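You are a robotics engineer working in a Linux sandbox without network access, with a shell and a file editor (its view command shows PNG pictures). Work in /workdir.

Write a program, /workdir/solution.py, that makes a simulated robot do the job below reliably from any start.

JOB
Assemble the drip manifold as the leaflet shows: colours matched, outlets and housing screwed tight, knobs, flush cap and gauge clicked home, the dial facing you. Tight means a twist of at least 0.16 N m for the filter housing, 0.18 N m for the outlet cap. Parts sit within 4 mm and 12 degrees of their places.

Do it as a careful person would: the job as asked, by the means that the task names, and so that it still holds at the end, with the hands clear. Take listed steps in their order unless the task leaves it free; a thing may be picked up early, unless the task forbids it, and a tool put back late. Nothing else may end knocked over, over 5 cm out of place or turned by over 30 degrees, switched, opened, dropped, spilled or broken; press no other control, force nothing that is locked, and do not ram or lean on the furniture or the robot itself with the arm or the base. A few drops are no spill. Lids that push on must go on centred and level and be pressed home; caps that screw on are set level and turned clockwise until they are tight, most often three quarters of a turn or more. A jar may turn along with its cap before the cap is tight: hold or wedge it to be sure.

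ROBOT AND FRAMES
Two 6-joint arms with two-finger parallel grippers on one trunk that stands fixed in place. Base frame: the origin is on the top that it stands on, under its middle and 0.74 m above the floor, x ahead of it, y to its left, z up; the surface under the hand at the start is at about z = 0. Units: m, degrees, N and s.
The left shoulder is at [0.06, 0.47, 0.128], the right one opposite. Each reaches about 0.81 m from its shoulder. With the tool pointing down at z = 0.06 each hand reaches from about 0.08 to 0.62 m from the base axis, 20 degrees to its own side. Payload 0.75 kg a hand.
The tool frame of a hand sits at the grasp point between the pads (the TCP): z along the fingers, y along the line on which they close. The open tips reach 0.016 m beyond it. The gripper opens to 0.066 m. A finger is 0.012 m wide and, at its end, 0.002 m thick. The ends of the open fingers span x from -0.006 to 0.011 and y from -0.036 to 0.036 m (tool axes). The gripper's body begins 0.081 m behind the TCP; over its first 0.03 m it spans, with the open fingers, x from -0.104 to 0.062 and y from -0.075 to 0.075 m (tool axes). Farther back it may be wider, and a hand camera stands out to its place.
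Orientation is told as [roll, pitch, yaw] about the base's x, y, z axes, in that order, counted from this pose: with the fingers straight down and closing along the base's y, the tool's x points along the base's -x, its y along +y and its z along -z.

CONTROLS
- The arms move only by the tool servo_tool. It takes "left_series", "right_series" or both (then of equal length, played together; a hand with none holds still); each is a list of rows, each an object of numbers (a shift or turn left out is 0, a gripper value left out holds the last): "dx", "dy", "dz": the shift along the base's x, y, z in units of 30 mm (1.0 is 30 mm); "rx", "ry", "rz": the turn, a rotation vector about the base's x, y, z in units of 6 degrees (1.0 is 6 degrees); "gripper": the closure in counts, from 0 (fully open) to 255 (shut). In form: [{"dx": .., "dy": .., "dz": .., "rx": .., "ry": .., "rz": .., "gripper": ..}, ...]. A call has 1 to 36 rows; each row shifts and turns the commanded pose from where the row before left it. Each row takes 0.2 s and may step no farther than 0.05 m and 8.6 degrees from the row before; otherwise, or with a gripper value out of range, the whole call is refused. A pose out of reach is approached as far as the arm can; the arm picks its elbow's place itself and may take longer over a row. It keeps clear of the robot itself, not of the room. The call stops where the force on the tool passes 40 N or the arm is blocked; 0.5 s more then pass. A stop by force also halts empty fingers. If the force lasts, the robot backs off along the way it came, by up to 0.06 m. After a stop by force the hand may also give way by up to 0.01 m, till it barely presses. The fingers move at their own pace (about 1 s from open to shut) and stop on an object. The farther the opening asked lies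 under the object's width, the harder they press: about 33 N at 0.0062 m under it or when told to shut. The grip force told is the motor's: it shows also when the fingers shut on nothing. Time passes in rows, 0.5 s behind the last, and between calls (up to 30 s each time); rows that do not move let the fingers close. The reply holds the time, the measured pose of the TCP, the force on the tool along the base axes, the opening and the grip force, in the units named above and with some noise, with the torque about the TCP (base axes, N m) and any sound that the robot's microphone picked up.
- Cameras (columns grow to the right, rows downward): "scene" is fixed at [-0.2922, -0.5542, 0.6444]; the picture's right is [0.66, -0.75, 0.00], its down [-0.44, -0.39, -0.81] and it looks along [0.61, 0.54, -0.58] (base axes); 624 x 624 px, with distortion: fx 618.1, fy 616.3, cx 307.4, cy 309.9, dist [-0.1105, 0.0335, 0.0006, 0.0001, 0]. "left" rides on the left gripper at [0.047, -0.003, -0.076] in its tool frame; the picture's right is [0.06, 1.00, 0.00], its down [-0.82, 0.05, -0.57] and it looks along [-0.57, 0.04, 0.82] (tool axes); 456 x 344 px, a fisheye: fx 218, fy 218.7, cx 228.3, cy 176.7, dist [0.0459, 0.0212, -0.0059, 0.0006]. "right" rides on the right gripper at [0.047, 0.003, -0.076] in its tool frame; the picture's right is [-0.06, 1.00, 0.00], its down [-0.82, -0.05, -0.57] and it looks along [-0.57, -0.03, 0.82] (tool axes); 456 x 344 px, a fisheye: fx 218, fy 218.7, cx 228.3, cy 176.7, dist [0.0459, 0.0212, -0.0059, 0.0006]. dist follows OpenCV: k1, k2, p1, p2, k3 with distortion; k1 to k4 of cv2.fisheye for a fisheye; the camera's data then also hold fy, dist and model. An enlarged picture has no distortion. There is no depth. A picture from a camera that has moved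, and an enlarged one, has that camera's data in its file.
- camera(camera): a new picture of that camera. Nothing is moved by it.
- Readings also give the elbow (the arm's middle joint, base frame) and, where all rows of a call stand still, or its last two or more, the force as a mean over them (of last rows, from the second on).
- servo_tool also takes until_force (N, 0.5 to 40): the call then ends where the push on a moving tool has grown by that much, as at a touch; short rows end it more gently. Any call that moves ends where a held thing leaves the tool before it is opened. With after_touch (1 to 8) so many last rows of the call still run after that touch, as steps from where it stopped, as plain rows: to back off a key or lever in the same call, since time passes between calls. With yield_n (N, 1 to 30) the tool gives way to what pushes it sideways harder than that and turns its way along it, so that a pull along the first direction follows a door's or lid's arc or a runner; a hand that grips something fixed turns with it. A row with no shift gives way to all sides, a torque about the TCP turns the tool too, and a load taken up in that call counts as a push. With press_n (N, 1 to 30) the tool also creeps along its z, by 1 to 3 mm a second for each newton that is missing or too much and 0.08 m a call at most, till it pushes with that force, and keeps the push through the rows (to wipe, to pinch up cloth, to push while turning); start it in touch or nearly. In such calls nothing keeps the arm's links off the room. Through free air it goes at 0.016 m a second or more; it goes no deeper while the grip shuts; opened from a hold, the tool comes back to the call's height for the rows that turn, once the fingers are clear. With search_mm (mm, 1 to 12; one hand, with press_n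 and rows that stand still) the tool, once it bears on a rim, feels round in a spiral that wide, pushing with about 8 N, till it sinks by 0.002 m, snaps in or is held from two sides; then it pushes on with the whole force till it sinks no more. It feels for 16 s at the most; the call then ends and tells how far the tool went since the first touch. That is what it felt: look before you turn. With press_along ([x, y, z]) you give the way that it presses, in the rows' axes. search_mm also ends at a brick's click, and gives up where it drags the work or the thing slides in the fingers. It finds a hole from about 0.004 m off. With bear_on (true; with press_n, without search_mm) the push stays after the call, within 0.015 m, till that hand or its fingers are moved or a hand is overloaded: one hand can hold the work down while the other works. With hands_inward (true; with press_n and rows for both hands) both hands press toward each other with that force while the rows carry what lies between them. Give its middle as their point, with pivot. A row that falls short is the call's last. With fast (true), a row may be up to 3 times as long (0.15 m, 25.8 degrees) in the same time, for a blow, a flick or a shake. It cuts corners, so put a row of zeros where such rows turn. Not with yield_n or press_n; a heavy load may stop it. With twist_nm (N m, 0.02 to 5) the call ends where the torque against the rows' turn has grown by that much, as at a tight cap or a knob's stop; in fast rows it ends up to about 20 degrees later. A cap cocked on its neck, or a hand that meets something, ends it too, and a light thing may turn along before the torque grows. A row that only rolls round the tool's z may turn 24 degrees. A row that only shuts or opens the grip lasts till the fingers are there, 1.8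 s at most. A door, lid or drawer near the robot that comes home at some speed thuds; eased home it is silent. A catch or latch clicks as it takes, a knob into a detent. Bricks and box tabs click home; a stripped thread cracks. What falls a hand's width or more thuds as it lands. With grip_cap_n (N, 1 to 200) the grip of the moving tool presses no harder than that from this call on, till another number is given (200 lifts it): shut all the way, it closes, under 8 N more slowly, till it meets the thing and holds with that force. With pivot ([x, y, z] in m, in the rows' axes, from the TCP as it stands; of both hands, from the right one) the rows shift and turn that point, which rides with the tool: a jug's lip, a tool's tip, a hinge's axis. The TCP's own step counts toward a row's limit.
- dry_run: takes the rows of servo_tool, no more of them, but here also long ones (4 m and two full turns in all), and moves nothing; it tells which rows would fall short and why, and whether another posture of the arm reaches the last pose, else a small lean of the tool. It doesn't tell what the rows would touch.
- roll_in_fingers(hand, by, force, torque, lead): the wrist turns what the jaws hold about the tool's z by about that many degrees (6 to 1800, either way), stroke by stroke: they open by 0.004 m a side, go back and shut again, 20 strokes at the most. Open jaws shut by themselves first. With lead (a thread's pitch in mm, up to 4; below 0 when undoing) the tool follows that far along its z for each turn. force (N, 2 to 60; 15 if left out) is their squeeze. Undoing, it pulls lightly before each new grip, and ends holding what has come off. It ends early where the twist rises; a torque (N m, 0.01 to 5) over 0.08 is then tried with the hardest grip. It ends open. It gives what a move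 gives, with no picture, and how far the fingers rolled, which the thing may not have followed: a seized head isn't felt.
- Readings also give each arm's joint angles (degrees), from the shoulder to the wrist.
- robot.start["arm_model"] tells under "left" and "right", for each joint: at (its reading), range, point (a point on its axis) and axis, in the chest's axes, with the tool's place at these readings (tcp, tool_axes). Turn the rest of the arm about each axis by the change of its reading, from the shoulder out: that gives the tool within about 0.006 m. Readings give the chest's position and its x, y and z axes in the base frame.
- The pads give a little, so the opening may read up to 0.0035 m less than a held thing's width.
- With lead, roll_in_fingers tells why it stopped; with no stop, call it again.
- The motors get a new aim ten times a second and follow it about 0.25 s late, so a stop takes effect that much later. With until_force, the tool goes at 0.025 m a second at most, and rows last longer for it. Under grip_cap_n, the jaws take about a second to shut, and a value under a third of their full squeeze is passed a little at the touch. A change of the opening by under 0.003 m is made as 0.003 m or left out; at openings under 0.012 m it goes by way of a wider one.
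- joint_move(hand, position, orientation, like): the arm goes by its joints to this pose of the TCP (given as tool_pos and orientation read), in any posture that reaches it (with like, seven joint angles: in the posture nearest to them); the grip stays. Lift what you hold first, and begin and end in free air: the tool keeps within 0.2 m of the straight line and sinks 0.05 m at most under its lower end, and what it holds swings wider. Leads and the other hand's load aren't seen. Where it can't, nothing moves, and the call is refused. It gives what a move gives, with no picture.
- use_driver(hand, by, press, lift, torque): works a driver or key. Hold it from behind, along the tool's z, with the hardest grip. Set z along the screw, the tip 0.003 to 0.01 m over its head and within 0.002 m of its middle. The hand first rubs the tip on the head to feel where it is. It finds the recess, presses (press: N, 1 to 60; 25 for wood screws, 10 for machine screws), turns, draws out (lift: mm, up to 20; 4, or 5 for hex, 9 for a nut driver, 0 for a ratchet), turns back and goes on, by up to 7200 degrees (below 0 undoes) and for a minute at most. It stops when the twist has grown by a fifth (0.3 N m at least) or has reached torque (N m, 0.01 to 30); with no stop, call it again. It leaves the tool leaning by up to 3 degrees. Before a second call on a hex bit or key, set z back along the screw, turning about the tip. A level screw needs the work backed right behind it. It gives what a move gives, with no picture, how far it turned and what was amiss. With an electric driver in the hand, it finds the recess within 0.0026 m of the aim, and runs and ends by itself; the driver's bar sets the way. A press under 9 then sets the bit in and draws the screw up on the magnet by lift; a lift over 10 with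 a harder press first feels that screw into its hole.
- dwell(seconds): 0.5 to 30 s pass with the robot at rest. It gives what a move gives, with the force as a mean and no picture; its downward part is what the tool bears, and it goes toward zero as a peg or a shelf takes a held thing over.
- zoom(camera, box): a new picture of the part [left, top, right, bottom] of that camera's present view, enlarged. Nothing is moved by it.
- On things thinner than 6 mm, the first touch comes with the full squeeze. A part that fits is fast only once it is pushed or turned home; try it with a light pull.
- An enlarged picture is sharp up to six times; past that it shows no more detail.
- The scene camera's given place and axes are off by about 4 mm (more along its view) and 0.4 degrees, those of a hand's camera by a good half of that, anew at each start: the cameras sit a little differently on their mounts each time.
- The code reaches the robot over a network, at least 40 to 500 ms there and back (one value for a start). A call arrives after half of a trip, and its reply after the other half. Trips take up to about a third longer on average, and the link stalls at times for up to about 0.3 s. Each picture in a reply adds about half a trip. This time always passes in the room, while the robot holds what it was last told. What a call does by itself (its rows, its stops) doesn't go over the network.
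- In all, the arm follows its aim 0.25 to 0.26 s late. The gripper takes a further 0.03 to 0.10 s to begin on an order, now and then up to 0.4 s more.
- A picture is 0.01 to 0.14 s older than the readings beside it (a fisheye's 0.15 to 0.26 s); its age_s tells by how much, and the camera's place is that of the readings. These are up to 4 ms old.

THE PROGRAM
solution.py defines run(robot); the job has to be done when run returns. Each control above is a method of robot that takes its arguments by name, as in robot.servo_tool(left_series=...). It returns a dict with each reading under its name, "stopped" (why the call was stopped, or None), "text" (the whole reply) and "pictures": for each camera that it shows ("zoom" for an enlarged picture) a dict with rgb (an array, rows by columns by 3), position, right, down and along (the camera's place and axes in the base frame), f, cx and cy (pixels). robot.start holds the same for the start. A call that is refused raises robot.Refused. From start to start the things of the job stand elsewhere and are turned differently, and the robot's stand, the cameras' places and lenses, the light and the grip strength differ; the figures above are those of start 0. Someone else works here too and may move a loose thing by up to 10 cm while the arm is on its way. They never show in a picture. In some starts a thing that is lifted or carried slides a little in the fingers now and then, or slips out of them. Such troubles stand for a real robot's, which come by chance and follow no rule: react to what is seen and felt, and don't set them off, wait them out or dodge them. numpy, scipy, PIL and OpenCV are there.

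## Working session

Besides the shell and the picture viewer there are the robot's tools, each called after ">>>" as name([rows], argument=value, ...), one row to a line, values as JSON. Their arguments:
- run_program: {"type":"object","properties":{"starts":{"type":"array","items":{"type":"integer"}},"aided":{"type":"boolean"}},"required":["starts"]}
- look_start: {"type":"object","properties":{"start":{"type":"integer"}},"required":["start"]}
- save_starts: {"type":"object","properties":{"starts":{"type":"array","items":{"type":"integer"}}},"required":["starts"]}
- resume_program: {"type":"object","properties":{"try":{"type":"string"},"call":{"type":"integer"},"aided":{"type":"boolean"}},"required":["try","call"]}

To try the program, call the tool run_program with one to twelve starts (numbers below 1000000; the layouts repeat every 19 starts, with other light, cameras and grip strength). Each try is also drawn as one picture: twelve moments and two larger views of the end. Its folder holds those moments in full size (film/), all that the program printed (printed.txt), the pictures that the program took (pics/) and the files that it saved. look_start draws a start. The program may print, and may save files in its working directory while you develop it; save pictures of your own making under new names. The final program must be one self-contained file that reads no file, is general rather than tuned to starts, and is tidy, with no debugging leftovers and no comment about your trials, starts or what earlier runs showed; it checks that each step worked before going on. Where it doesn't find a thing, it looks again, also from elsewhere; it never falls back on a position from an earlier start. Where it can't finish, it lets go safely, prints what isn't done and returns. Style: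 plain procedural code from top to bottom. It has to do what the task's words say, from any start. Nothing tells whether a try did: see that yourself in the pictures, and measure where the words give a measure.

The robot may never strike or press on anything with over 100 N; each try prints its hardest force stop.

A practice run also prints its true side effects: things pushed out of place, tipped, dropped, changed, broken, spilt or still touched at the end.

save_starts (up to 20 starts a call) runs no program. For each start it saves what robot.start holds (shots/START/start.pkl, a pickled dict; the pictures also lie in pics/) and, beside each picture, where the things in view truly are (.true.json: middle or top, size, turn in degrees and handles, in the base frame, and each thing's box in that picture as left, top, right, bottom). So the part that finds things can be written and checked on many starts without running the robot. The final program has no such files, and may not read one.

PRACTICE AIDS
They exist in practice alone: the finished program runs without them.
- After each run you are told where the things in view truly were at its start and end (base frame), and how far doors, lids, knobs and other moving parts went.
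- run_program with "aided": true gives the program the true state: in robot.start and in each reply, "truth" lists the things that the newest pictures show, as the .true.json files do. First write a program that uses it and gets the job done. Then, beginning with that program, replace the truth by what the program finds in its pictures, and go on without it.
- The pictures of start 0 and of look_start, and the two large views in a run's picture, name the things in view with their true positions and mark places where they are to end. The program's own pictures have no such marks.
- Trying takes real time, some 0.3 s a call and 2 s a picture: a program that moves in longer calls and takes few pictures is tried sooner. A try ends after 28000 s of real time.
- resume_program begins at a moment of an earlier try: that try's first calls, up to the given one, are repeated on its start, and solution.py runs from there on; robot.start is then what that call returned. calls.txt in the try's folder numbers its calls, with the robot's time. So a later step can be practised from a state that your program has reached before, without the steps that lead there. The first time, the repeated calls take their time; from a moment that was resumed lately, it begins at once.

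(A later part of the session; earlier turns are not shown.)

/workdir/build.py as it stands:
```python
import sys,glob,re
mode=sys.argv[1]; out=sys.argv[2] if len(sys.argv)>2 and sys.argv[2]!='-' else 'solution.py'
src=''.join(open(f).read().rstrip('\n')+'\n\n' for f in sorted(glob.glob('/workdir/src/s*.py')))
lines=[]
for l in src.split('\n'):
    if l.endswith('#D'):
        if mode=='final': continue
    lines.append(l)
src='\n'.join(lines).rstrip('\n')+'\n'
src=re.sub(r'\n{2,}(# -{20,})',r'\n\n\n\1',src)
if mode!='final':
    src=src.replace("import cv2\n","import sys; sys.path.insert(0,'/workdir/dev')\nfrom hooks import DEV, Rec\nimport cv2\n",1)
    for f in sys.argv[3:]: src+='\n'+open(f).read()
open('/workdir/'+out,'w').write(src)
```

```bash
cd /workdir; diff -r tmp/src_044 src | cut -c1-150; grep -h "TAKE\|TROUBLE\|^#[0-9]* rest\|check" runs/046_start118/dev.txt runs/047_start123/dev.txt | cut -c1-140
```

```text
diff -r tmp/src_044/s9_handle.py src/s9_handle.py
4c4
< DOUBTFUL = 0.3
---
> DOUBTFUL, SURE = 0.3, 2.0      # trust in a pose that any new finding replaces, and in one that none does
103a104,123
> def rests_otherwise(job, pic, thing):
>     """From afar, a round part looks alike however it rests. Corrects its pose if another way fits clearly better."""
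>     def fitted(pose):
>         thing.pose = pose
>         climb(job, [pic], thing)
>         return refine(job, pic, thing) + likeness(pic, thing.shape, thing.pose)[0], thing.pose
> 
>     known, middle = thing.pose, carry(inv(thing.pose), middle_of(job, thing))
>     pixel, options = pixels_of(pic, carry(known, middle)), []
>     for tilt in KINDS[thing.kind][1]:
>         poses = [resting(thing.shape, spin @ turned(y=tilt * DEG)) for spin in SPINS[::2 if tilt % 180 else 24]]
>         spot = at_height(pic, pixel, carry(poses[0], middle)[2])
>         options += [fitted(shifted(*spot - carry(pose, middle)) @ pose) for pose in poses]
>     (best, pose), so_far = max(options, key=lambda option: option[0]), fitted(known)[0]
>     other = best > max(so_far + 0.15, 1.3) and abs(pose[2, 2] - known[2, 2]) > 0.5
>     DEV.log('rest', so_far, [option[0] for option in options], pose[2, 2], other)  #D
>     thing.pose = pose if other else known
>     return other
> 
> 
124a145,147
>     if first and thing.kind in ROUND and match < 0.45 and rests_otherwise(job, pic, thing):
>         thing.trust = SURE
>         raise Trouble('the %s does not rest as it seemed to' % thing.kind)
152c175
<         thing.trust = DOUBTFUL
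---
>         thing.trust = SURE if thing.trust == SURE else DOUBTFUL
diff -r tmp/src_044/sb_run.py src/sb_run.py
102c102
<         thing.trust -= 0.3
---
>         thing.trust = min(thing.trust, 1) - 0.3
#218 TAKE green insert left [ 0.41  0.22 -0.  ] cost 8.49 tilts 15.00 15.00 room 5.01 t 420.90
#221 rest 1.11 [1.08 0.91 0.93 0.89 1.1  1.17 1.   0.95 0.9  0.84 0.86 0.84 0.83 1.46] -1.00 True
#221 TROUBLE the insert does not rest as it seemed to
#223 TAKE green insert left [0.42 0.22 0.02] cost 33.03 tilts 37.80 52.50 room 6.62 t 431.50
#238 TAKE green insert left [0.4  0.26 0.01] cost 21.70 tilts 37.50 52.50 room 12.00 t 472.40
#253 TAKE green insert left [0.4  0.26 0.  ] cost 7.81 tilts 15.00 15.00 room 5.01 t 500.20
#275 check 0.74 86 [ 0.02 -0.04 -0.08 -0.07  0.01 -0.  ]
#277 check 0.80 87 [-0.06  0.05 -0.07 -0.09 -0.   -0.  ]
#239 TAKE green insert left [ 0.31  0.04 -0.  ] cost 8.85 tilts 15.00 15.00 room 5.01 t 411.70
#242 rest 1.13 [1.13 1.82 1.81 1.81 1.03 1.04 0.99 0.86 0.93 0.93 0.93 1.01 1.02 1.06] 0.26 True
#242 TROUBLE the insert does not rest as it seemed to
#244 TAKE green insert left [0.3  0.03 0.01] cost 28.66 tilts 32.23 45.00 room 10.96 t 423.00
#261 TAKE green insert left [0.18 0.02 0.  ] cost 7.79 tilts 15.00 15.00 room 5.01 t 448.30
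#284 check 0.75 85 [-0.18 -0.11  0.37 -0.04 -0.23  0.  ]
#286 check 0.78 77 [-0.21  0.03  0.51  0.01 -0.17 -0.  ]
```

```bash
cd /workdir && python build.py final solution.py && python tmp/lint.py; awk 'length>120' solution.py; grep -n "DEV\|#D" solution.py; wc -l solution.py; cp solution.py tmp/final_048.py; diff tmp/final_044.py solution.py
```

```text
unused top: []
dups: []
undefined: set()
unused fields: set()
2158 solution.py
1315c1315
< DOUBTFUL = 0.3
---
> DOUBTFUL, SURE = 0.3, 2.0      # trust in a pose that any new finding replaces, and in one that none does
1407a1408,1426
> def rests_otherwise(job, pic, thing):
>     """From afar, a round part looks alike however it rests. Corrects its pose if another way fits clearly better."""
>     def fitted(pose):
>         thing.pose = pose
>         climb(job, [pic], thing)
>         return refine(job, pic, thing) + likeness(pic, thing.shape, thing.pose)[0], thing.pose
> 
>     known, middle = thing.pose, carry(inv(thing.pose), middle_of(job, thing))
>     pixel, options = pixels_of(pic, carry(known, middle)), []
>     for tilt in KINDS[thing.kind][1]:
>         poses = [resting(thing.shape, spin @ turned(y=tilt * DEG)) for spin in SPINS[::2 if tilt % 180 else 24]]
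>         spot = at_height(pic, pixel, carry(poses[0], middle)[2])
>         options += [fitted(shifted(*spot - carry(pose, middle)) @ pose) for pose in poses]
>     (best, pose), so_far = max(options, key=lambda option: option[0]), fitted(known)[0]
>     other = best > max(so_far + 0.15, 1.3) and abs(pose[2, 2] - known[2, 2]) > 0.5
>     thing.pose = pose if other else known
>     return other
> 
> 
1427a1447,1449
>     if first and thing.kind in ROUND and match < 0.45 and rests_otherwise(job, pic, thing):
>         thing.trust = SURE
>         raise Trouble('the %s does not rest as it seemed to' % thing.kind)
1453c1475
<         thing.trust = DOUBTFUL
---
>         thing.trust = SURE if thing.trust == SURE else DOUBTFUL
1997c2019
<         thing.trust -= 0.3
---
>         thing.trust = min(thing.trust, 1) - 0.3
```

>>> run_program(starts=[124,125,126,127,128,129,130,131,132,133,134,135])

```text
start 124: the program ran to its end; ended at 1761 s after 875 calls; force stops 0; side effects: none; picture: runs/048_start124/film.png
truly, at the start (base frame, m): drip manifold middle [0.434, -0.014, 0.039], turned -90.0 degrees; filter screen middle [0.199, -0.008, 0.029], turned -178.0 degrees; flow insert middle [0.331, 0.021, 0.013], turned 107.0 degrees; line marker middle [0.313, -0.349, 0.056], turned -69.0 degrees; flow insert middle [0.11, 0.198, 0.013], turned -81.0 degrees; line marker middle [0.399, -0.316, 0.056], turned -69.0 degrees; flow insert middle [0.213, 0.107, 0.013], turned 13.0 degrees; line marker middle [0.27, -0.366, 0.056], turned -69.0 degrees; flow insert middle [0.243, 0.031, 0.013], turned 105.0 degrees; line marker middle [0.356, -0.333, 0.056], turned -69.0 degrees; filter housing middle [0.368, 0.37, 0.025], turned -126.0 degrees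; flush cap middle [0.312, 0.275, 0.008], turned 179.0 degrees; pressure gauge middle [0.114, 0.073, 0.01], turned 25.0 degrees; outlet cap middle [0.101, -0.085, 0.021], turned 154.0 degrees; valve knob middle [0.191, -0.14, 0.008], turned 54.0 degrees; outlet cap middle [0.32, -0.244, 0.021], turned 121.0 degrees
truly, at the end (base frame, m): drip manifold middle [0.433, -0.013, 0.039], turned -91.0 degrees; filter screen middle [0.445, 0.133, 0.087], turned -105.0 degrees; line marker middle [0.486, 0.008, 0.068], turned -91.0 degrees; line marker middle [0.488, -0.056, 0.068], turned -91.0 degrees; line marker middle [0.488, -0.12, 0.068], turned -91.0 degrees; line marker middle [0.484, -0.184, 0.068], turned -91.0 degrees; filter housing middle [0.446, 0.133, 0.097], turned -44.0 degrees; flush cap middle [0.446, 0.133, 0.129], turned -136.0 degrees; pressure gauge middle [0.445, 0.069, 0.092], turned -91.0 degrees; outlet cap middle [0.443, -0.119, 0.089], turned 48.0 degrees; valve knob middle [0.399, 0.009, 0.054], turned 122.0 degrees; outlet cap middle [0.444, -0.055, 0.089], turned 129.0 degrees; valve knob middle [0.399, -0.055, 0.054], turned -115.0 degrees; outlet cap middle [0.442, -0.183, 0.089], turned 52.0 degrees; valve knob middle [0.398, -0.119, 0.054], turned -98.0 degrees; outlet cap middle [0.444, 0.009, 0.089], turned 149.0 degrees
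what was taken for the gauge does not look like it; trying again
The manifold is assembled.

start 125: the program ran to its end; ended at 1766 s after 904 calls; force stops 0; side effects: none; picture: runs/048_start125/film.png
truly, at the start (base frame, m): drip manifold middle [0.365, -0.009, 0.039], turned -90.0 degrees; filter screen middle [0.307, 0.332, 0.029], turned -48.0 degrees; flow insert middle [0.238, -0.044, 0.013], turned -36.0 degrees; line marker middle [0.32, -0.373, 0.056], turned -93.0 degrees; flow insert middle [0.394, 0.249, 0.013], turned 4.0 degrees; line marker middle [0.412, -0.379, 0.056], turned -93.0 degrees; flow insert middle [0.307, -0.301, 0.013], turned 22.0 degrees; line marker middle [0.274, -0.371, 0.056], turned -93.0 degrees; flow insert middle [0.137, 0.299, 0.013], turned -29.0 degrees; line marker middle [0.366, -0.376, 0.056], turned -93.0 degrees; filter housing middle [0.381, 0.352, 0.025], turned -79.0 degrees; flush cap middle [0.159, -0.069, 0.008], turned 120.0 degrees; pressure gauge middle [0.229, 0.255, 0.01], turned -131.0 degrees; outlet cap middle [0.243, -0.171, 0.021], turned 110.0 degrees; valve knob middle [0.118, -0.222, 0.008], turned -105.0 degrees; outlet cap middle [0.129, 0.11, 0.021], turned -46.0 degrees
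truly, at the end (base frame, m): drip manifold middle [0.36, -0.008, 0.039], turned -92.0 degrees; filter screen middle [0.376, 0.138, 0.087], turned -19.0 degrees; line marker middle [0.413, 0.012, 0.068], turned -92.0 degrees; line marker middle [0.412, -0.051, 0.068], turned -92.0 degrees; line marker middle [0.409, -0.116, 0.068], turned -92.0 degrees; line marker middle [0.406, -0.179, 0.068], turned -92.0 degrees; filter housing middle [0.376, 0.138, 0.097], turned 1.0 degrees; flush cap middle [0.376, 0.138, 0.129], turned -166.0 degrees; pressure gauge middle [0.374, 0.074, 0.092], turned -92.0 degrees; outlet cap middle [0.367, -0.114, 0.089], turned 25.0 degrees; valve knob middle [0.324, -0.048, 0.054], turned -179.0 degrees; outlet cap middle [0.371, 0.014, 0.089], turned 6.0 degrees; valve knob middle [0.322, -0.112, 0.054], turned -53.0 degrees; outlet cap middle [0.369, -0.05, 0.089], turned 49.0 degrees; valve knob middle [0.326, 0.016, 0.054], turned -27.0 degrees; outlet cap middle [0.365, -0.178, 0.089], turned -147.0 degrees
The manifold is assembled.

start 126: the program ran to its end; ended at 1826 s after 832 calls; force stops 0; side effects: none; picture: runs/048_start126/film.png
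truly, at the start (base frame, m): drip manifold middle [0.433, -0.082, 0.039], turned -88.0 degrees; filter screen middle [0.496, 0.231, 0.029], turned -94.0 degrees; flow insert middle [0.229, -0.081, 0.013], turned -128.0 degrees; line marker middle [0.308, -0.367, 0.056], turned -99.0 degrees; flow insert middle [0.082, 0.15, 0.013], turned -79.0 degrees; line marker middle [0.399, -0.382, 0.056], turned -99.0 degrees; flow insert middle [0.192, -0.333, 0.013], turned -92.0 degrees; line marker middle [0.262, -0.36, 0.056], turned -99.0 degrees; flow insert middle [0.319, -0.235, 0.013], turned -129.0 degrees; line marker middle [0.353, -0.374, 0.056], turned -99.0 degrees; filter housing middle [0.241, 0.047, 0.025], turned 84.0 degrees; flush cap middle [0.321, 0.096, 0.008], turned -62.0 degrees; pressure gauge middle [0.278, 0.342, 0.01], turned 67.0 degrees; outlet cap middle [0.297, -0.033, 0.021], turned -109.0 degrees; valve knob middle [0.141, -0.194, 0.008], turned -177.0 degrees; outlet cap middle [0.147, 0.173, 0.021], turned 96.0 degrees
truly, at the end (base frame, m): drip manifold middle [0.432, -0.082, 0.039], turned -90.0 degrees; filter screen middle [0.444, 0.064, 0.087], turned -68.0 degrees; line marker middle [0.484, -0.06, 0.068], turned -90.0 degrees; line marker middle [0.485, -0.125, 0.068], turned -91.0 degrees; line marker middle [0.485, -0.189, 0.068], turned -90.0 degrees; line marker middle [0.483, -0.252, 0.068], turned -91.0 degrees; filter housing middle [0.443, 0.064, 0.097], turned -63.0 degrees; flush cap middle [0.443, 0.064, 0.129], turned -107.0 degrees; pressure gauge middle [0.443, 0.0, 0.092], turned -91.0 degrees; outlet cap middle [0.442, -0.188, 0.089], turned 156.0 degrees; valve knob middle [0.398, -0.06, 0.054], turned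 108.0 degrees; outlet cap middle [0.442, -0.252, 0.089], turned 5.0 degrees; valve knob middle [0.398, -0.124, 0.054], turned -165.0 degrees; outlet cap middle [0.443, -0.124, 0.089], turned 2.0 degrees; valve knob middle [0.397, -0.252, 0.054], turned -139.0 degrees; outlet cap middle [0.443, -0.06, 0.089], turned 145.0 degrees
The manifold is assembled.

start 127: the program ran to its end; ended at 2073 s after 896 calls; force stops 0; side effects: none; picture: runs/048_start127/film.png
truly, at the start (base frame, m): drip manifold middle [0.434, -0.014, 0.039], turned -90.0 degrees; filter screen middle [0.177, 0.208, 0.029], turned -157.0 degrees; flow insert middle [0.288, -0.066, 0.013], turned -93.0 degrees; line marker middle [0.47, -0.38, 0.056], turned -86.0 degrees; flow insert middle [0.181, -0.108, 0.013], turned 130.0 degrees; line marker middle [0.562, -0.374, 0.056], turned -86.0 degrees; flow insert middle [0.199, -0.218, 0.013], turned 57.0 degrees; line marker middle [0.424, -0.383, 0.056], turned -86.0 degrees; flow insert middle [0.322, -0.338, 0.013], turned -147.0 degrees; line marker middle [0.516, -0.377, 0.056], turned -86.0 degrees; filter housing middle [0.241, 0.365, 0.025], turned -37.0 degrees; flush cap middle [0.471, 0.388, 0.008], turned 178.0 degrees; pressure gauge middle [0.099, 0.131, 0.01], turned -81.0 degrees; outlet cap middle [0.317, -0.13, 0.021], turned -148.0 degrees; valve knob middle [0.185, 0.11, 0.008], turned -58.0 degrees; outlet cap middle [0.487, 0.285, 0.021], turned -133.0 degrees
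truly, at the end (base frame, m): drip manifold middle [0.429, -0.011, 0.039], turned -90.0 degrees; filter screen middle [0.442, 0.134, 0.087], turned -101.0 degrees; line marker middle [0.482, 0.01, 0.068], turned -90.0 degrees; line marker middle [0.481, -0.054, 0.068], turned -90.0 degrees; line marker middle [0.484, -0.118, 0.068], turned -90.0 degrees; line marker middle [0.482, -0.182, 0.068], turned -90.0 degrees; filter housing middle [0.441, 0.134, 0.097], turned -34.0 degrees; flush cap middle [0.441, 0.134, 0.129], turned 117.0 degrees; pressure gauge middle [0.441, 0.07, 0.092], turned -91.0 degrees; outlet cap middle [0.439, -0.118, 0.089], turned 160.0 degrees; valve knob middle [0.395, 0.011, 0.054], turned 0.0 degrees; outlet cap middle [0.44, 0.01, 0.089], turned -137.0 degrees; valve knob middle [0.395, -0.053, 0.054], turned -134.0 degrees; outlet cap middle [0.439, -0.182, 0.089], turned 100.0 degrees; valve knob middle [0.394, -0.181, 0.054], turned -121.0 degrees; outlet cap middle [0.44, -0.054, 0.089], turned 178.0 degrees
what was taken for the knob does not look like it; trying again
The manifold is assembled.

start 128: the program ran to its end; ended at 1866 s after 922 calls; force stops 0; side effects: none; picture: runs/048_start128/film.png
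truly, at the start (base frame, m): drip manifold middle [0.439, -0.015, 0.039], turned -91.0 degrees; filter screen middle [0.535, 0.332, 0.029], turned 91.0 degrees; flow insert middle [0.188, 0.174, 0.013], turned 56.0 degrees; line marker middle [0.378, -0.356, 0.056], turned -86.0 degrees; flow insert middle [0.133, 0.343, 0.013], turned -104.0 degrees; line marker middle [0.469, -0.35, 0.056], turned -86.0 degrees; flow insert middle [0.318, -0.023, 0.013], turned 162.0 degrees; line marker middle [0.332, -0.359, 0.056], turned -86.0 degrees; flow insert middle [0.228, 0.292, 0.013], turned -9.0 degrees; line marker middle [0.423, -0.353, 0.056], turned -86.0 degrees; filter housing middle [0.106, 0.082, 0.025], turned -58.0 degrees; flush cap middle [0.066, 0.192, 0.008], turned -62.0 degrees; pressure gauge middle [0.308, 0.242, 0.01], turned 51.0 degrees; outlet cap middle [0.204, 0.07, 0.021], turned -16.0 degrees; valve knob middle [0.33, -0.071, 0.008], turned 76.0 degrees; outlet cap middle [0.457, 0.365, 0.021], turned -50.0 degrees
truly, at the end (base frame, m): drip manifold middle [0.442, -0.013, 0.039], turned -91.0 degrees; filter screen middle [0.455, 0.132, 0.087], turned 104.0 degrees; line marker middle [0.498, 0.008, 0.068], turned -92.0 degrees; line marker middle [0.493, -0.057, 0.068], turned -91.0 degrees; line marker middle [0.496, -0.121, 0.068], turned -91.0 degrees; line marker middle [0.491, -0.184, 0.068], turned -91.0 degrees; filter housing middle [0.456, 0.132, 0.097], turned 56.0 degrees; flush cap middle [0.456, 0.132, 0.129], turned 27.0 degrees; pressure gauge middle [0.454, 0.068, 0.092], turned -91.0 degrees; outlet cap middle [0.449, -0.184, 0.089], turned -107.0 degrees; valve knob middle [0.404, -0.183, 0.054], turned 106.0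 degrees; outlet cap middle [0.453, 0.008, 0.089], turned -68.0 degrees; valve knob middle [0.408, 0.009, 0.054], turned 84.0 degrees; outlet cap middle [0.452, -0.056, 0.089], turned 81.0 degrees; valve knob middle [0.406, -0.119, 0.054], turned -61.0 degrees; outlet cap middle [0.451, -0.12, 0.089], turned 120.0 degrees
the cap is not where it was; trying again
what was taken for the cap does not look like it; trying again
The manifold is assembled.

start 129: the program ran to its end; ended at 2319 s after 983 calls; force stops 0; side effects: none; picture: runs/048_start129/film.png
truly, at the start (base frame, m): drip manifold middle [0.434, 0.036, 0.039], turned -90.0 degrees; filter screen middle [0.28, 0.126, 0.029], turned -175.0 degrees; flow insert middle [0.214, 0.098, 0.013], turned 170.0 degrees; line marker middle [0.401, -0.333, 0.056], turned -87.0 degrees; flow insert middle [0.242, 0.327, 0.013], turned 161.0 degrees; line marker middle [0.493, -0.328, 0.056], turned -87.0 degrees; flow insert middle [0.359, -0.246, 0.013], turned -166.0 degrees; line marker middle [0.356, -0.335, 0.056], turned -87.0 degrees; flow insert middle [0.317, 0.178, 0.013], turned 125.0 degrees; line marker middle [0.447, -0.33, 0.056], turned -87.0 degrees; filter housing middle [0.506, 0.318, 0.025], turned 41.0 degrees; flush cap middle [0.188, 0.274, 0.008], turned 12.0 degrees; pressure gauge middle [0.413, 0.428, 0.01], turned -68.0 degrees; outlet cap middle [0.302, 0.332, 0.021], turned -80.0 degrees; valve knob middle [0.193, 0.196, 0.008], turned -32.0 degrees; outlet cap middle [0.249, -0.07, 0.021], turned -172.0 degrees
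truly, at the end (base frame, m): drip manifold middle [0.434, 0.038, 0.039], turned -91.0 degrees; filter screen middle [0.447, 0.184, 0.087], turned -114.0 degrees; line marker middle [0.488, 0.059, 0.068], turned -90.0 degrees; line marker middle [0.488, -0.005, 0.068], turned -91.0 degrees; line marker middle [0.489, -0.069, 0.068], turned -91.0 degrees; line marker middle [0.486, -0.133, 0.068], turned -92.0 degrees; filter housing middle [0.447, 0.184, 0.097], turned 57.0 degrees; flush cap middle [0.447, 0.184, 0.129], turned 74.0 degrees; pressure gauge middle [0.446, 0.12, 0.092], turned -91.0 degrees; outlet cap middle [0.446, 0.06, 0.089], turned -66.0 degrees; valve knob middle [0.401, 0.06, 0.054], turned -18.0 degrees; outlet cap middle [0.445, -0.004, 0.089], turned 126.0 degrees; valve knob middle [0.398, -0.132, 0.054], turned -15.0 degrees; outlet cap middle [0.444, -0.068, 0.089], turned 171.0 degrees; valve knob middle [0.4, -0.004, 0.054], turned 167.0 degrees; outlet cap middle [0.443, -0.132, 0.089], turned -16.0 degrees
the gauge left the fingers; trying again
the gauge is not where it was; trying again
the gauge is not where it was; trying again
the gauge stood on its rim; trying again
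the marker cannot be brought over its place; trying again
The manifold is assembled.

start 130: the program ran to its end; ended at 1776 s after 958 calls; force stops 0; side effects: none; picture: runs/048_start130/film.png
truly, at the start (base frame, m): drip manifold middle [0.434, -0.014, 0.039], turned -90.0 degrees; filter screen middle [0.2, 0.152, 0.029], turned -56.0 degrees; flow insert middle [0.377, 0.377, 0.013], turned -104.0 degrees; line marker middle [0.321, -0.38, 0.056], turned -78.0 degrees; flow insert middle [0.243, 0.044, 0.013], turned 91.0 degrees; line marker middle [0.411, -0.36, 0.056], turned -78.0 degrees; flow insert middle [0.267, -0.116, 0.013], turned 160.0 degrees; line marker middle [0.276, -0.39, 0.056], turned -78.0 degrees; flow insert middle [0.145, 0.035, 0.013], turned 130.0 degrees; line marker middle [0.366, -0.37, 0.056], turned -78.0 degrees; filter housing middle [0.189, 0.373, 0.025], turned 57.0 degrees; flush cap middle [0.388, 0.3, 0.008], turned 109.0 degrees; pressure gauge middle [0.317, 0.408, 0.01], turned 10.0 degrees; outlet cap middle [0.219, -0.033, 0.021], turned 18.0 degrees; valve knob middle [0.37, -0.297, 0.008], turned 134.0 degrees; outlet cap middle [0.138, 0.183, 0.021], turned -154.0 degrees
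truly, at the end (base frame, m): drip manifold middle [0.435, -0.01, 0.039], turned -91.0 degrees; filter screen middle [0.448, 0.137, 0.087], turned 3.0 degrees; line marker middle [0.489, 0.011, 0.068], turned -90.0 degrees; line marker middle [0.488, -0.052, 0.068], turned -91.0 degrees; line marker middle [0.488, -0.116, 0.068], turned -91.0 degrees; line marker middle [0.486, -0.181, 0.068], turned -91.0 degrees; filter housing middle [0.448, 0.136, 0.097], turned 11.0 degrees; flush cap middle [0.448, 0.136, 0.13], turned 135.0 degrees; pressure gauge middle [0.447, 0.072, 0.092], turned -91.0 degrees; outlet cap middle [0.446, -0.052, 0.089], turned -76.0 degrees; valve knob middle [0.401, -0.051, 0.054], turned -167.0 degrees; outlet cap middle [0.447, 0.012, 0.089], turned -146.0 degrees; valve knob middle [0.399, -0.179, 0.054], turned 130.0 degrees; outlet cap middle [0.445, -0.116, 0.089], turned 118.0 degrees; valve knob middle [0.4, -0.115, 0.054], turned -173.0 degrees; outlet cap middle [0.444, -0.18, 0.089], turned -159.0 degrees
what was taken for the knob does not look like it; trying again
The manifold is assembled.

start 131: the program ran to its end; ended at 1577 s after 869 calls; force stops 0; side effects: none; picture: runs/048_start131/film.png
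truly, at the start (base frame, m): drip manifold middle [0.434, -0.002, 0.039], turned -90.0 degrees; filter screen middle [0.283, 0.048, 0.029], turned 173.0 degrees; flow insert middle [0.169, -0.101, 0.013], turned -105.0 degrees; line marker middle [0.369, -0.385, 0.056], turned -58.0 degrees; flow insert middle [0.294, 0.115, 0.013], turned -131.0 degrees; line marker middle [0.448, -0.337, 0.056], turned -58.0 degrees; flow insert middle [0.276, -0.133, 0.013], turned -94.0 degrees; line marker middle [0.33, -0.409, 0.056], turned -58.0 degrees; flow insert middle [0.23, 0.122, 0.013], turned -18.0 degrees; line marker middle [0.409, -0.361, 0.056], turned -58.0 degrees; filter housing middle [0.585, 0.28, 0.025], turned 94.0 degrees; flush cap middle [0.133, 0.153, 0.008], turned 37.0 degrees; pressure gauge middle [0.332, 0.353, 0.01], turned 39.0 degrees; outlet cap middle [0.336, 0.272, 0.021], turned 110.0 degrees; valve knob middle [0.15, -0.244, 0.008], turned 9.0 degrees; outlet cap middle [0.206, 0.066, 0.021], turned -161.0 degrees
truly, at the end (base frame, m): drip manifold middle [0.43, -0.002, 0.039], turned -92.0 degrees; filter screen middle [0.446, 0.144, 0.087], turned -132.0 degrees; line marker middle [0.483, 0.018, 0.068], turned -92.0 degrees; line marker middle [0.484, -0.046, 0.068], turned -92.0 degrees; line marker middle [0.48, -0.11, 0.068], turned -92.0 degrees; line marker middle [0.477, -0.173, 0.068], turned -92.0 degrees; filter housing middle [0.446, 0.144, 0.097], turned 74.0 degrees; flush cap middle [0.446, 0.144, 0.129], turned 79.0 degrees; pressure gauge middle [0.444, 0.08, 0.092], turned -93.0 degrees; outlet cap middle [0.442, 0.02, 0.089], turned 152.0 degrees; valve knob middle [0.395, -0.043, 0.054], turned -66.0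 degrees; outlet cap middle [0.435, -0.172, 0.089], turned 132.0 degrees; valve knob middle [0.397, 0.021, 0.054], turned -73.0 degrees; outlet cap middle [0.437, -0.108, 0.089], turned -26.0 degrees; valve knob middle [0.39, -0.171, 0.054], turned -137.0 degrees; outlet cap middle [0.44, -0.044, 0.089], turned -97.0 degrees
The manifold is assembled.

start 132: the program ran to its end; ended at 3441 s after 1446 calls; force stops 0; side effects: none; picture: runs/048_start132/film.png
truly, at the start (base frame, m): drip manifold middle [0.431, 0.048, 0.039], turned -88.0 degrees; filter screen middle [0.164, 0.278, 0.029], turned 91.0 degrees; flow insert middle [0.217, -0.208, 0.013], turned 138.0 degrees; line marker middle [0.381, -0.311, 0.056], turned -93.0 degrees; flow insert middle [0.204, -0.064, 0.013], turned 171.0 degrees; line marker middle [0.473, -0.317, 0.056], turned -93.0 degrees; flow insert middle [0.164, 0.227, 0.013], turned -26.0 degrees; line marker middle [0.335, -0.309, 0.056], turned -93.0 degrees; flow insert middle [0.167, -0.167, 0.013], turned 70.0 degrees; line marker middle [0.427, -0.314, 0.056], turned -93.0 degrees; filter housing middle [0.39, 0.462, 0.025], turned -75.0 degrees; flush cap middle [0.304, 0.319, 0.008], turned -22.0 degrees; pressure gauge middle [0.144, -0.004, 0.01], turned -105.0 degrees; outlet cap middle [0.283, -0.014, 0.021], turned -117.0 degrees; valve knob middle [0.155, -0.079, 0.008], turned 172.0 degrees; outlet cap middle [0.224, 0.13, 0.021], turned 104.0 degrees
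truly, at the end (base frame, m): drip manifold middle [0.431, 0.048, 0.039], turned -88.0 degrees; filter screen middle [0.164, 0.278, 0.029], turned 91.0 degrees; flow insert middle [0.217, -0.208, 0.013], turned 138.0 degrees; line marker middle [0.381, -0.311, 0.056], turned -93.0 degrees; flow insert middle [0.204, -0.064, 0.013], turned 171.0 degrees; line marker middle [0.473, -0.317, 0.056], turned -93.0 degrees; flow insert middle [0.164, 0.227, 0.013], turned -26.0 degrees; line marker middle [0.335, -0.309, 0.056], turned -93.0 degrees; flow insert middle [0.167, -0.167, 0.013], turned 70.0 degrees; line marker middle [0.427, -0.314, 0.056], turned -93.0 degrees; filter housing middle [0.39, 0.462, 0.025], turned -75.0 degrees; flush cap middle [0.304, 0.319, 0.008], turned -22.0 degrees; pressure gauge middle [0.144, -0.004, 0.01], turned -105.0 degrees; outlet cap middle [0.283, -0.014, 0.021], turned -117.0 degrees; valve knob middle [0.386, 0.047, 0.025], turned -47.0 degrees; outlet cap middle [0.224, 0.13, 0.021], turned 104.0 degrees
the knob is not home; trying again
the fingers did not get hold of the knob; trying again
the fingers did not get hold of the knob; trying again
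no knob is to be seen; trying again
no knob is to be seen; trying again
no knob is to be seen; trying again
no knob is to be seen; trying again
no knob is to be seen; trying again
no knob is to be seen; trying again
no knob is to be seen; trying again
no knob is to be seen; trying again
no knob is to be seen; trying again
no knob is to be seen; trying again
no knob is to be seen; trying again
no knob is to be seen; trying again
no knob is to be seen; trying again
what was taken for the knob does not look like it; trying again
no knob is to be seen; trying again
no knob is to be seen; trying again
Giving up: the knob could not be fitted.
Not done: knob, green insert, orange insert, blue insert, red insert, cap, cap, cap, cap, screen, housing, flush cap, gauge, green marker, orange marker, blue marker, red marker.

start 133: the program ran to its end; ended at 1801 s after 887 calls; force stops 0; side effects: none; picture: runs/048_start133/film.png
truly, at the start (base frame, m): drip manifold middle [0.393, -0.001, 0.039], turned -90.0 degrees; filter screen middle [0.238, 0.164, 0.029], turned 63.0 degrees; flow insert middle [0.109, -0.04, 0.013], turned -79.0 degrees; line marker middle [0.321, -0.298, 0.056], turned -89.0 degrees; flow insert middle [0.256, 0.053, 0.013], turned 61.0 degrees; line marker middle [0.413, -0.297, 0.056], turned -89.0 degrees; flow insert middle [0.17, -0.149, 0.013], turned 24.0 degrees; line marker middle [0.275, -0.299, 0.056], turned -89.0 degrees; flow insert middle [0.155, 0.226, 0.013], turned -161.0 degrees; line marker middle [0.367, -0.298, 0.056], turned -89.0 degrees; filter housing middle [0.459, 0.347, 0.025], turned -21.0 degrees; flush cap middle [0.087, 0.297, 0.008], turned -177.0 degrees; pressure gauge middle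 [0.264, 0.279, 0.01], turned -160.0 degrees; outlet cap middle [0.267, 0.444, 0.021], turned -105.0 degrees; valve knob middle [0.214, 0.109, 0.008], turned -3.0 degrees; outlet cap middle [0.357, 0.376, 0.021], turned -61.0 degrees
truly, at the end (base frame, m): drip manifold middle [0.397, 0.0, 0.039], turned -93.0 degrees; filter screen middle [0.414, 0.145, 0.087], turned 120.0 degrees; line marker middle [0.45, 0.019, 0.068], turned -93.0 degrees; line marker middle [0.448, -0.044, 0.068], turned -93.0 degrees; line marker middle [0.446, -0.109, 0.068], turned -93.0 degrees; line marker middle [0.443, -0.173, 0.068], turned -93.0 degrees; filter housing middle [0.415, 0.145, 0.097], turned 40.0 degrees; flush cap middle [0.415, 0.145, 0.129], turned -135.0 degrees; pressure gauge middle [0.412, 0.081, 0.092], turned -93.0 degrees; outlet cap middle [0.409, 0.021, 0.089], turned -109.0 degrees; valve knob middle [0.364, 0.023, 0.054], turned 68.0 degrees; outlet cap middle [0.401, -0.171, 0.089], turned 145.0 degrees; valve knob middle [0.358, -0.105, 0.054], turned 119.0 degrees; outlet cap middle [0.403, -0.107, 0.089], turned 128.0 degrees; valve knob middle [0.361, -0.041, 0.054], turned 98.0 degrees; outlet cap middle [0.406, -0.043, 0.089], turned -41.0 degrees
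the housing is not where it was; trying again
The manifold is assembled.

start 134: the program ran to its end; ended at 1718 s after 861 calls; force stops 0; side effects: none; picture: runs/048_start134/film.png
truly, at the start (base frame, m): drip manifold middle [0.409, -0.049, 0.039], turned -93.0 degrees; filter screen middle [0.19, 0.264, 0.029], turned 37.0 degrees; flow insert middle [0.41, 0.24, 0.013], turned -82.0 degrees; line marker middle [0.395, -0.377, 0.056], turned -104.0 degrees; flow insert middle [0.499, 0.397, 0.013], turned -148.0 degrees; line marker middle [0.484, -0.399, 0.056], turned -104.0 degrees; flow insert middle [0.171, 0.059, 0.013], turned 87.0 degrees; line marker middle [0.351, -0.365, 0.056], turned -104.0 degrees; flow insert middle [0.263, 0.103, 0.013], turned 46.0 degrees; line marker middle [0.44, -0.388, 0.056], turned -104.0 degrees; filter housing middle [0.318, 0.359, 0.025], turned -170.0 degrees; flush cap middle [0.564, 0.234, 0.008], turned 78.0 degrees; pressure gauge middle [0.538, 0.303, 0.01], turned -56.0 degrees; outlet cap middle [0.153, 0.16, 0.021], turned -104.0 degrees; valve knob middle [0.259, -0.151, 0.008], turned -165.0 degrees; outlet cap middle [0.28, 0.045, 0.021], turned 65.0 degrees
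truly, at the end (base frame, m): drip manifold middle [0.408, -0.05, 0.039], turned -92.0 degrees; filter screen middle [0.424, 0.096, 0.087], turned 94.0 degrees; line marker middle [0.465, -0.03, 0.068], turned -92.0 degrees; line marker middle [0.46, -0.094, 0.068], turned -92.0 degrees; line marker middle [0.459, -0.158, 0.068], turned -92.0 degrees; line marker middle [0.455, -0.221, 0.068], turned -92.0 degrees; filter housing middle [0.424, 0.096, 0.097], turned 29.0 degrees; flush cap middle [0.424, 0.096, 0.129], turned 103.0 degrees; pressure gauge middle [0.422, 0.032, 0.092], turned -92.0 degrees; outlet cap middle [0.414, -0.22, 0.089], turned 162.0 degrees; valve knob middle [0.373, -0.091, 0.054], turned 133.0 degrees; outlet cap middle [0.418, -0.092, 0.089], turned -17.0 degrees; valve knob middle [0.375, -0.027, 0.054], turned -62.0 degrees; outlet cap middle [0.416, -0.156, 0.089], turned -39.0 degrees; valve knob middle [0.369, -0.219, 0.054], turned 100.0 degrees; outlet cap middle [0.42, -0.028, 0.089], turned -55.0 degrees
the cap is not where it was; trying again
The manifold is assembled.

start 135: the program ran to its end; ended at 1842 s after 882 calls; force stops 0; side effects: none; picture: runs/048_start135/film.png
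truly, at the start (base frame, m): drip manifold middle [0.434, -0.014, 0.039], turned -90.0 degrees; filter screen middle [0.309, -0.065, 0.029], turned -157.0 degrees; flow insert middle [0.287, -0.128, 0.013], turned -168.0 degrees; line marker middle [0.361, -0.35, 0.056], turned -96.0 degrees; flow insert middle [0.324, 0.037, 0.013], turned 118.0 degrees; line marker middle [0.453, -0.36, 0.056], turned -96.0 degrees; flow insert middle [0.128, -0.27, 0.013], turned 140.0 degrees; line marker middle [0.315, -0.345, 0.056], turned -96.0 degrees; flow insert middle [0.205, 0.251, 0.013], turned 134.0 degrees; line marker middle [0.407, -0.355, 0.056], turned -96.0 degrees; filter housing middle [0.509, 0.29, 0.025], turned 113.0 degrees; flush cap middle [0.105, 0.323, 0.008], turned -23.0 degrees; pressure gauge middle [0.217, 0.107, 0.01], turned 139.0 degrees; outlet cap middle [0.248, 0.358, 0.021], turned 163.0 degrees; valve knob middle [0.413, -0.479, 0.008], turned 91.0 degrees; outlet cap middle [0.124, 0.194, 0.021], turned -140.0 degrees
truly, at the end (base frame, m): drip manifold middle [0.432, -0.014, 0.039], turned -91.0 degrees; filter screen middle [0.447, 0.133, 0.087], turned -98.0 degrees; line marker middle [0.488, 0.007, 0.068], turned -91.0 degrees; line marker middle [0.483, -0.057, 0.068], turned -91.0 degrees; line marker middle [0.483, -0.121, 0.068], turned -91.0 degrees; line marker middle [0.48, -0.185, 0.068], turned -91.0 degrees; filter housing middle [0.446, 0.132, 0.097], turned 86.0 degrees; flush cap middle [0.446, 0.132, 0.129], turned 50.0 degrees; pressure gauge middle [0.445, 0.068, 0.092], turned -91.0 degrees; outlet cap middle [0.443, 0.008, 0.089], turned -82.0 degrees; valve knob middle [0.395, -0.119, 0.054], turned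 90.0 degrees; outlet cap middle [0.439, -0.184, 0.089], turned 110.0 degrees; valve knob middle [0.397, -0.055, 0.054], turned -101.0 degrees; outlet cap middle [0.442, -0.056, 0.089], turned 129.0 degrees; valve knob middle [0.394, -0.183, 0.054], turned -36.0 degrees; outlet cap middle [0.44, -0.12, 0.089], turned 96.0 degrees
The manifold is assembled.
```

```bash
cd /workdir && cat runs/048_start132/printed.txt | head -30; head -120 runs/048_start132/calls.txt | cut -c1-220; ls runs/048_start132/pics | head -100
```

```text
the knob is not home; trying again
the fingers did not get hold of the knob; trying again
the fingers did not get hold of the knob; trying again
no knob is to be seen; trying again
no knob is to be seen; trying again
no knob is to be seen; trying again
no knob is to be seen; trying again
no knob is to be seen; trying again
no knob is to be seen; trying again
no knob is to be seen; trying again
no knob is to be seen; trying again
no knob is to be seen; trying again
no knob is to be seen; trying again
no knob is to be seen; trying again
no knob is to be seen; trying again
no knob is to be seen; trying again
what was taken for the knob does not look like it; trying again
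no knob is to be seen; trying again
no knob is to be seen; trying again
Giving up: the knob could not be fitted.
Not done: knob, green insert, orange insert, blue insert, red insert, cap, cap, cap, cap, screen, housing, flush cap, gauge, green marker, orange marker, blue marker, red marker.
1 2.9 s servo_tool
2 5.1 s servo_tool
3 5.5 s camera
4 10.4 s servo_tool
5 10.9 s camera
6 14.4 s servo_tool
7 14.9 s camera
8 19.3 s servo_tool
9 19.8 s camera
10 24.0 s servo_tool
11 24.5 s camera
12 27.4 s servo_tool
13 27.8 s camera
14 30.0 s servo_tool
15 30.5 s camera
16 33.5 s servo_tool
17 33.9 s camera
18 36.4 s servo_tool
19 36.8 s camera
20 40.5 s servo_tool
21 41.1 s camera
22 43.8 s servo_tool
23 44.3 s camera
24 46.8 s servo_tool
25 47.2 s camera
26 50.1 s servo_tool
27 50.5 s camera
28 54.9 s servo_tool
29 59.1 s servo_tool
30 59.6 s camera
31 64.2 s servo_tool
32 64.7 s camera
33 68.2 s servo_tool
34 68.6 s camera
35 73.0 s servo_tool
36 73.4 s camera
37 77.6 s servo_tool
38 78.1 s camera
39 81.0 s servo_tool
40 81.5 s camera
41 83.6 s servo_tool
42 84.0 s camera
43 86.9 s servo_tool
44 87.4 s camera
45 90.0 s servo_tool
46 90.4 s camera
47 94.2 s servo_tool
48 94.7 s camera
49 97.2 s servo_tool
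50 97.6 s camera
51 100.2 s servo_tool
52 100.6 s camera
53 103.6 s servo_tool
54 104.1 s camera
55 110.5 s servo_tool
56 110.9 s zoom
57 122.7 s servo_tool
58 127.5 s servo_tool
59 128.0 s camera
60 129.3 s zoom
61 133.5 s servo_tool
62 133.9 s zoom
63 136.9 s servo_tool
64 137.4 s zoom
65 139.3 s servo_tool
66 141.5 s servo_tool
67 141.9 s zoom
68 146.8 s servo_tool
69 147.3 s camera
70 150.4 s servo_tool
71 150.9 s zoom
72 154.2 s servo_tool
73 157.4 s servo_tool
74 160.6 s servo_tool
75 161.0 s zoom
76 163.0 s servo_tool
77 164.3 s servo_tool
78 167.6 s servo_tool
79 168.7 s servo_tool
80 169.9 s servo_tool
81 171.2 s servo_tool
82 171.6 s zoom
83 174.0 s servo_tool
84 175.5 s servo_tool
85 178.5 s servo_tool
86 181.7 s servo_tool
87 183.2 s servo_tool
88 186.5 s servo_tool
89 187.7 s servo_tool
90 189.4 s servo_tool
91 191.4 s servo_tool
92 196.8 s servo_tool
93 201.3 s servo_tool
94 201.8 s camera
95 202.9 s zoom
96 206.5 s servo_tool
97 206.8 s zoom
98 208.7 s servo_tool
99 210.8 s servo_tool
100 211.3 s zoom
101 215.7 s servo_tool
102 216.2 s camera
103 219.6 s servo_tool
104 220.0 s zoom
105 223.8 s servo_tool
106 225.3 s servo_tool
107 226.7 s servo_tool
108 234.2 s servo_tool
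109 237.5 s servo_tool
110 238.6 s servo_tool
111 239.7 s servo_tool
112 241.0 s servo_tool
113 241.5 s zoom
114 243.8 s servo_tool
115 244.9 s servo_tool
116 247.0 s servo_tool
117 253.8 s servo_tool
118 258.7 s servo_tool
119 259.1 s camera
120 259.9 s zoom
000_left.json
000_left.png
000_right.json
000_right.png
000_scene.json
000_scene.png
004_left.json
004_left.png
007_left.json
007_left.png
009_left.json
009_left.png
012_left.json
012_left.png
014_left.json
014_left.png
017_left.json
017_left.png
020_left.json
020_left.png
022_left.json
022_left.png
025_left.json
025_left.png
027_left.json
027_left.png
030_left.json
030_left.png
032_left.json
032_left.png
035_left.json
035_left.png
039_right.json
039_right.png
042_right.json
042_right.png
044_right.json
044_right.png
047_right.json
047_right.png
049_right.json
049_right.png
052_right.json
052_right.png
055_right.json
055_right.png
057_right.json
057_right.png
060_right.json
060_right.png
062_right.json
062_right.png
065_right.json
065_right.png
067_right.json
067_right.png
070_right.json
070_right.png
073_zoom.json
073_zoom.png
077_left.json
077_left.png
078_zoom.json
078_zoom.png
081_zoom.json
081_zoom.png
084_zoom.json
084_zoom.png
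087_zoom.json
087_zoom.png
090_left.json
090_left.png
092_zoom.json
092_zoom.png
097_zoom.json
097_zoom.png
1000_right.json
1000_right.png
1003_left.json
1003_left.png
1006_right.json
1006_right.png
1009_left.json
1009_left.png
1011_left.json
1011_left.png
1013_left.json
1013_left.png
1016_right.json
1016_right.png
1019_right.json
1019_right.png
1022_left.json
1022_left.png
1025_right.json
1025_right.png
1028_left.json
1028_left.png
1030_left.json
1030_left.png
```

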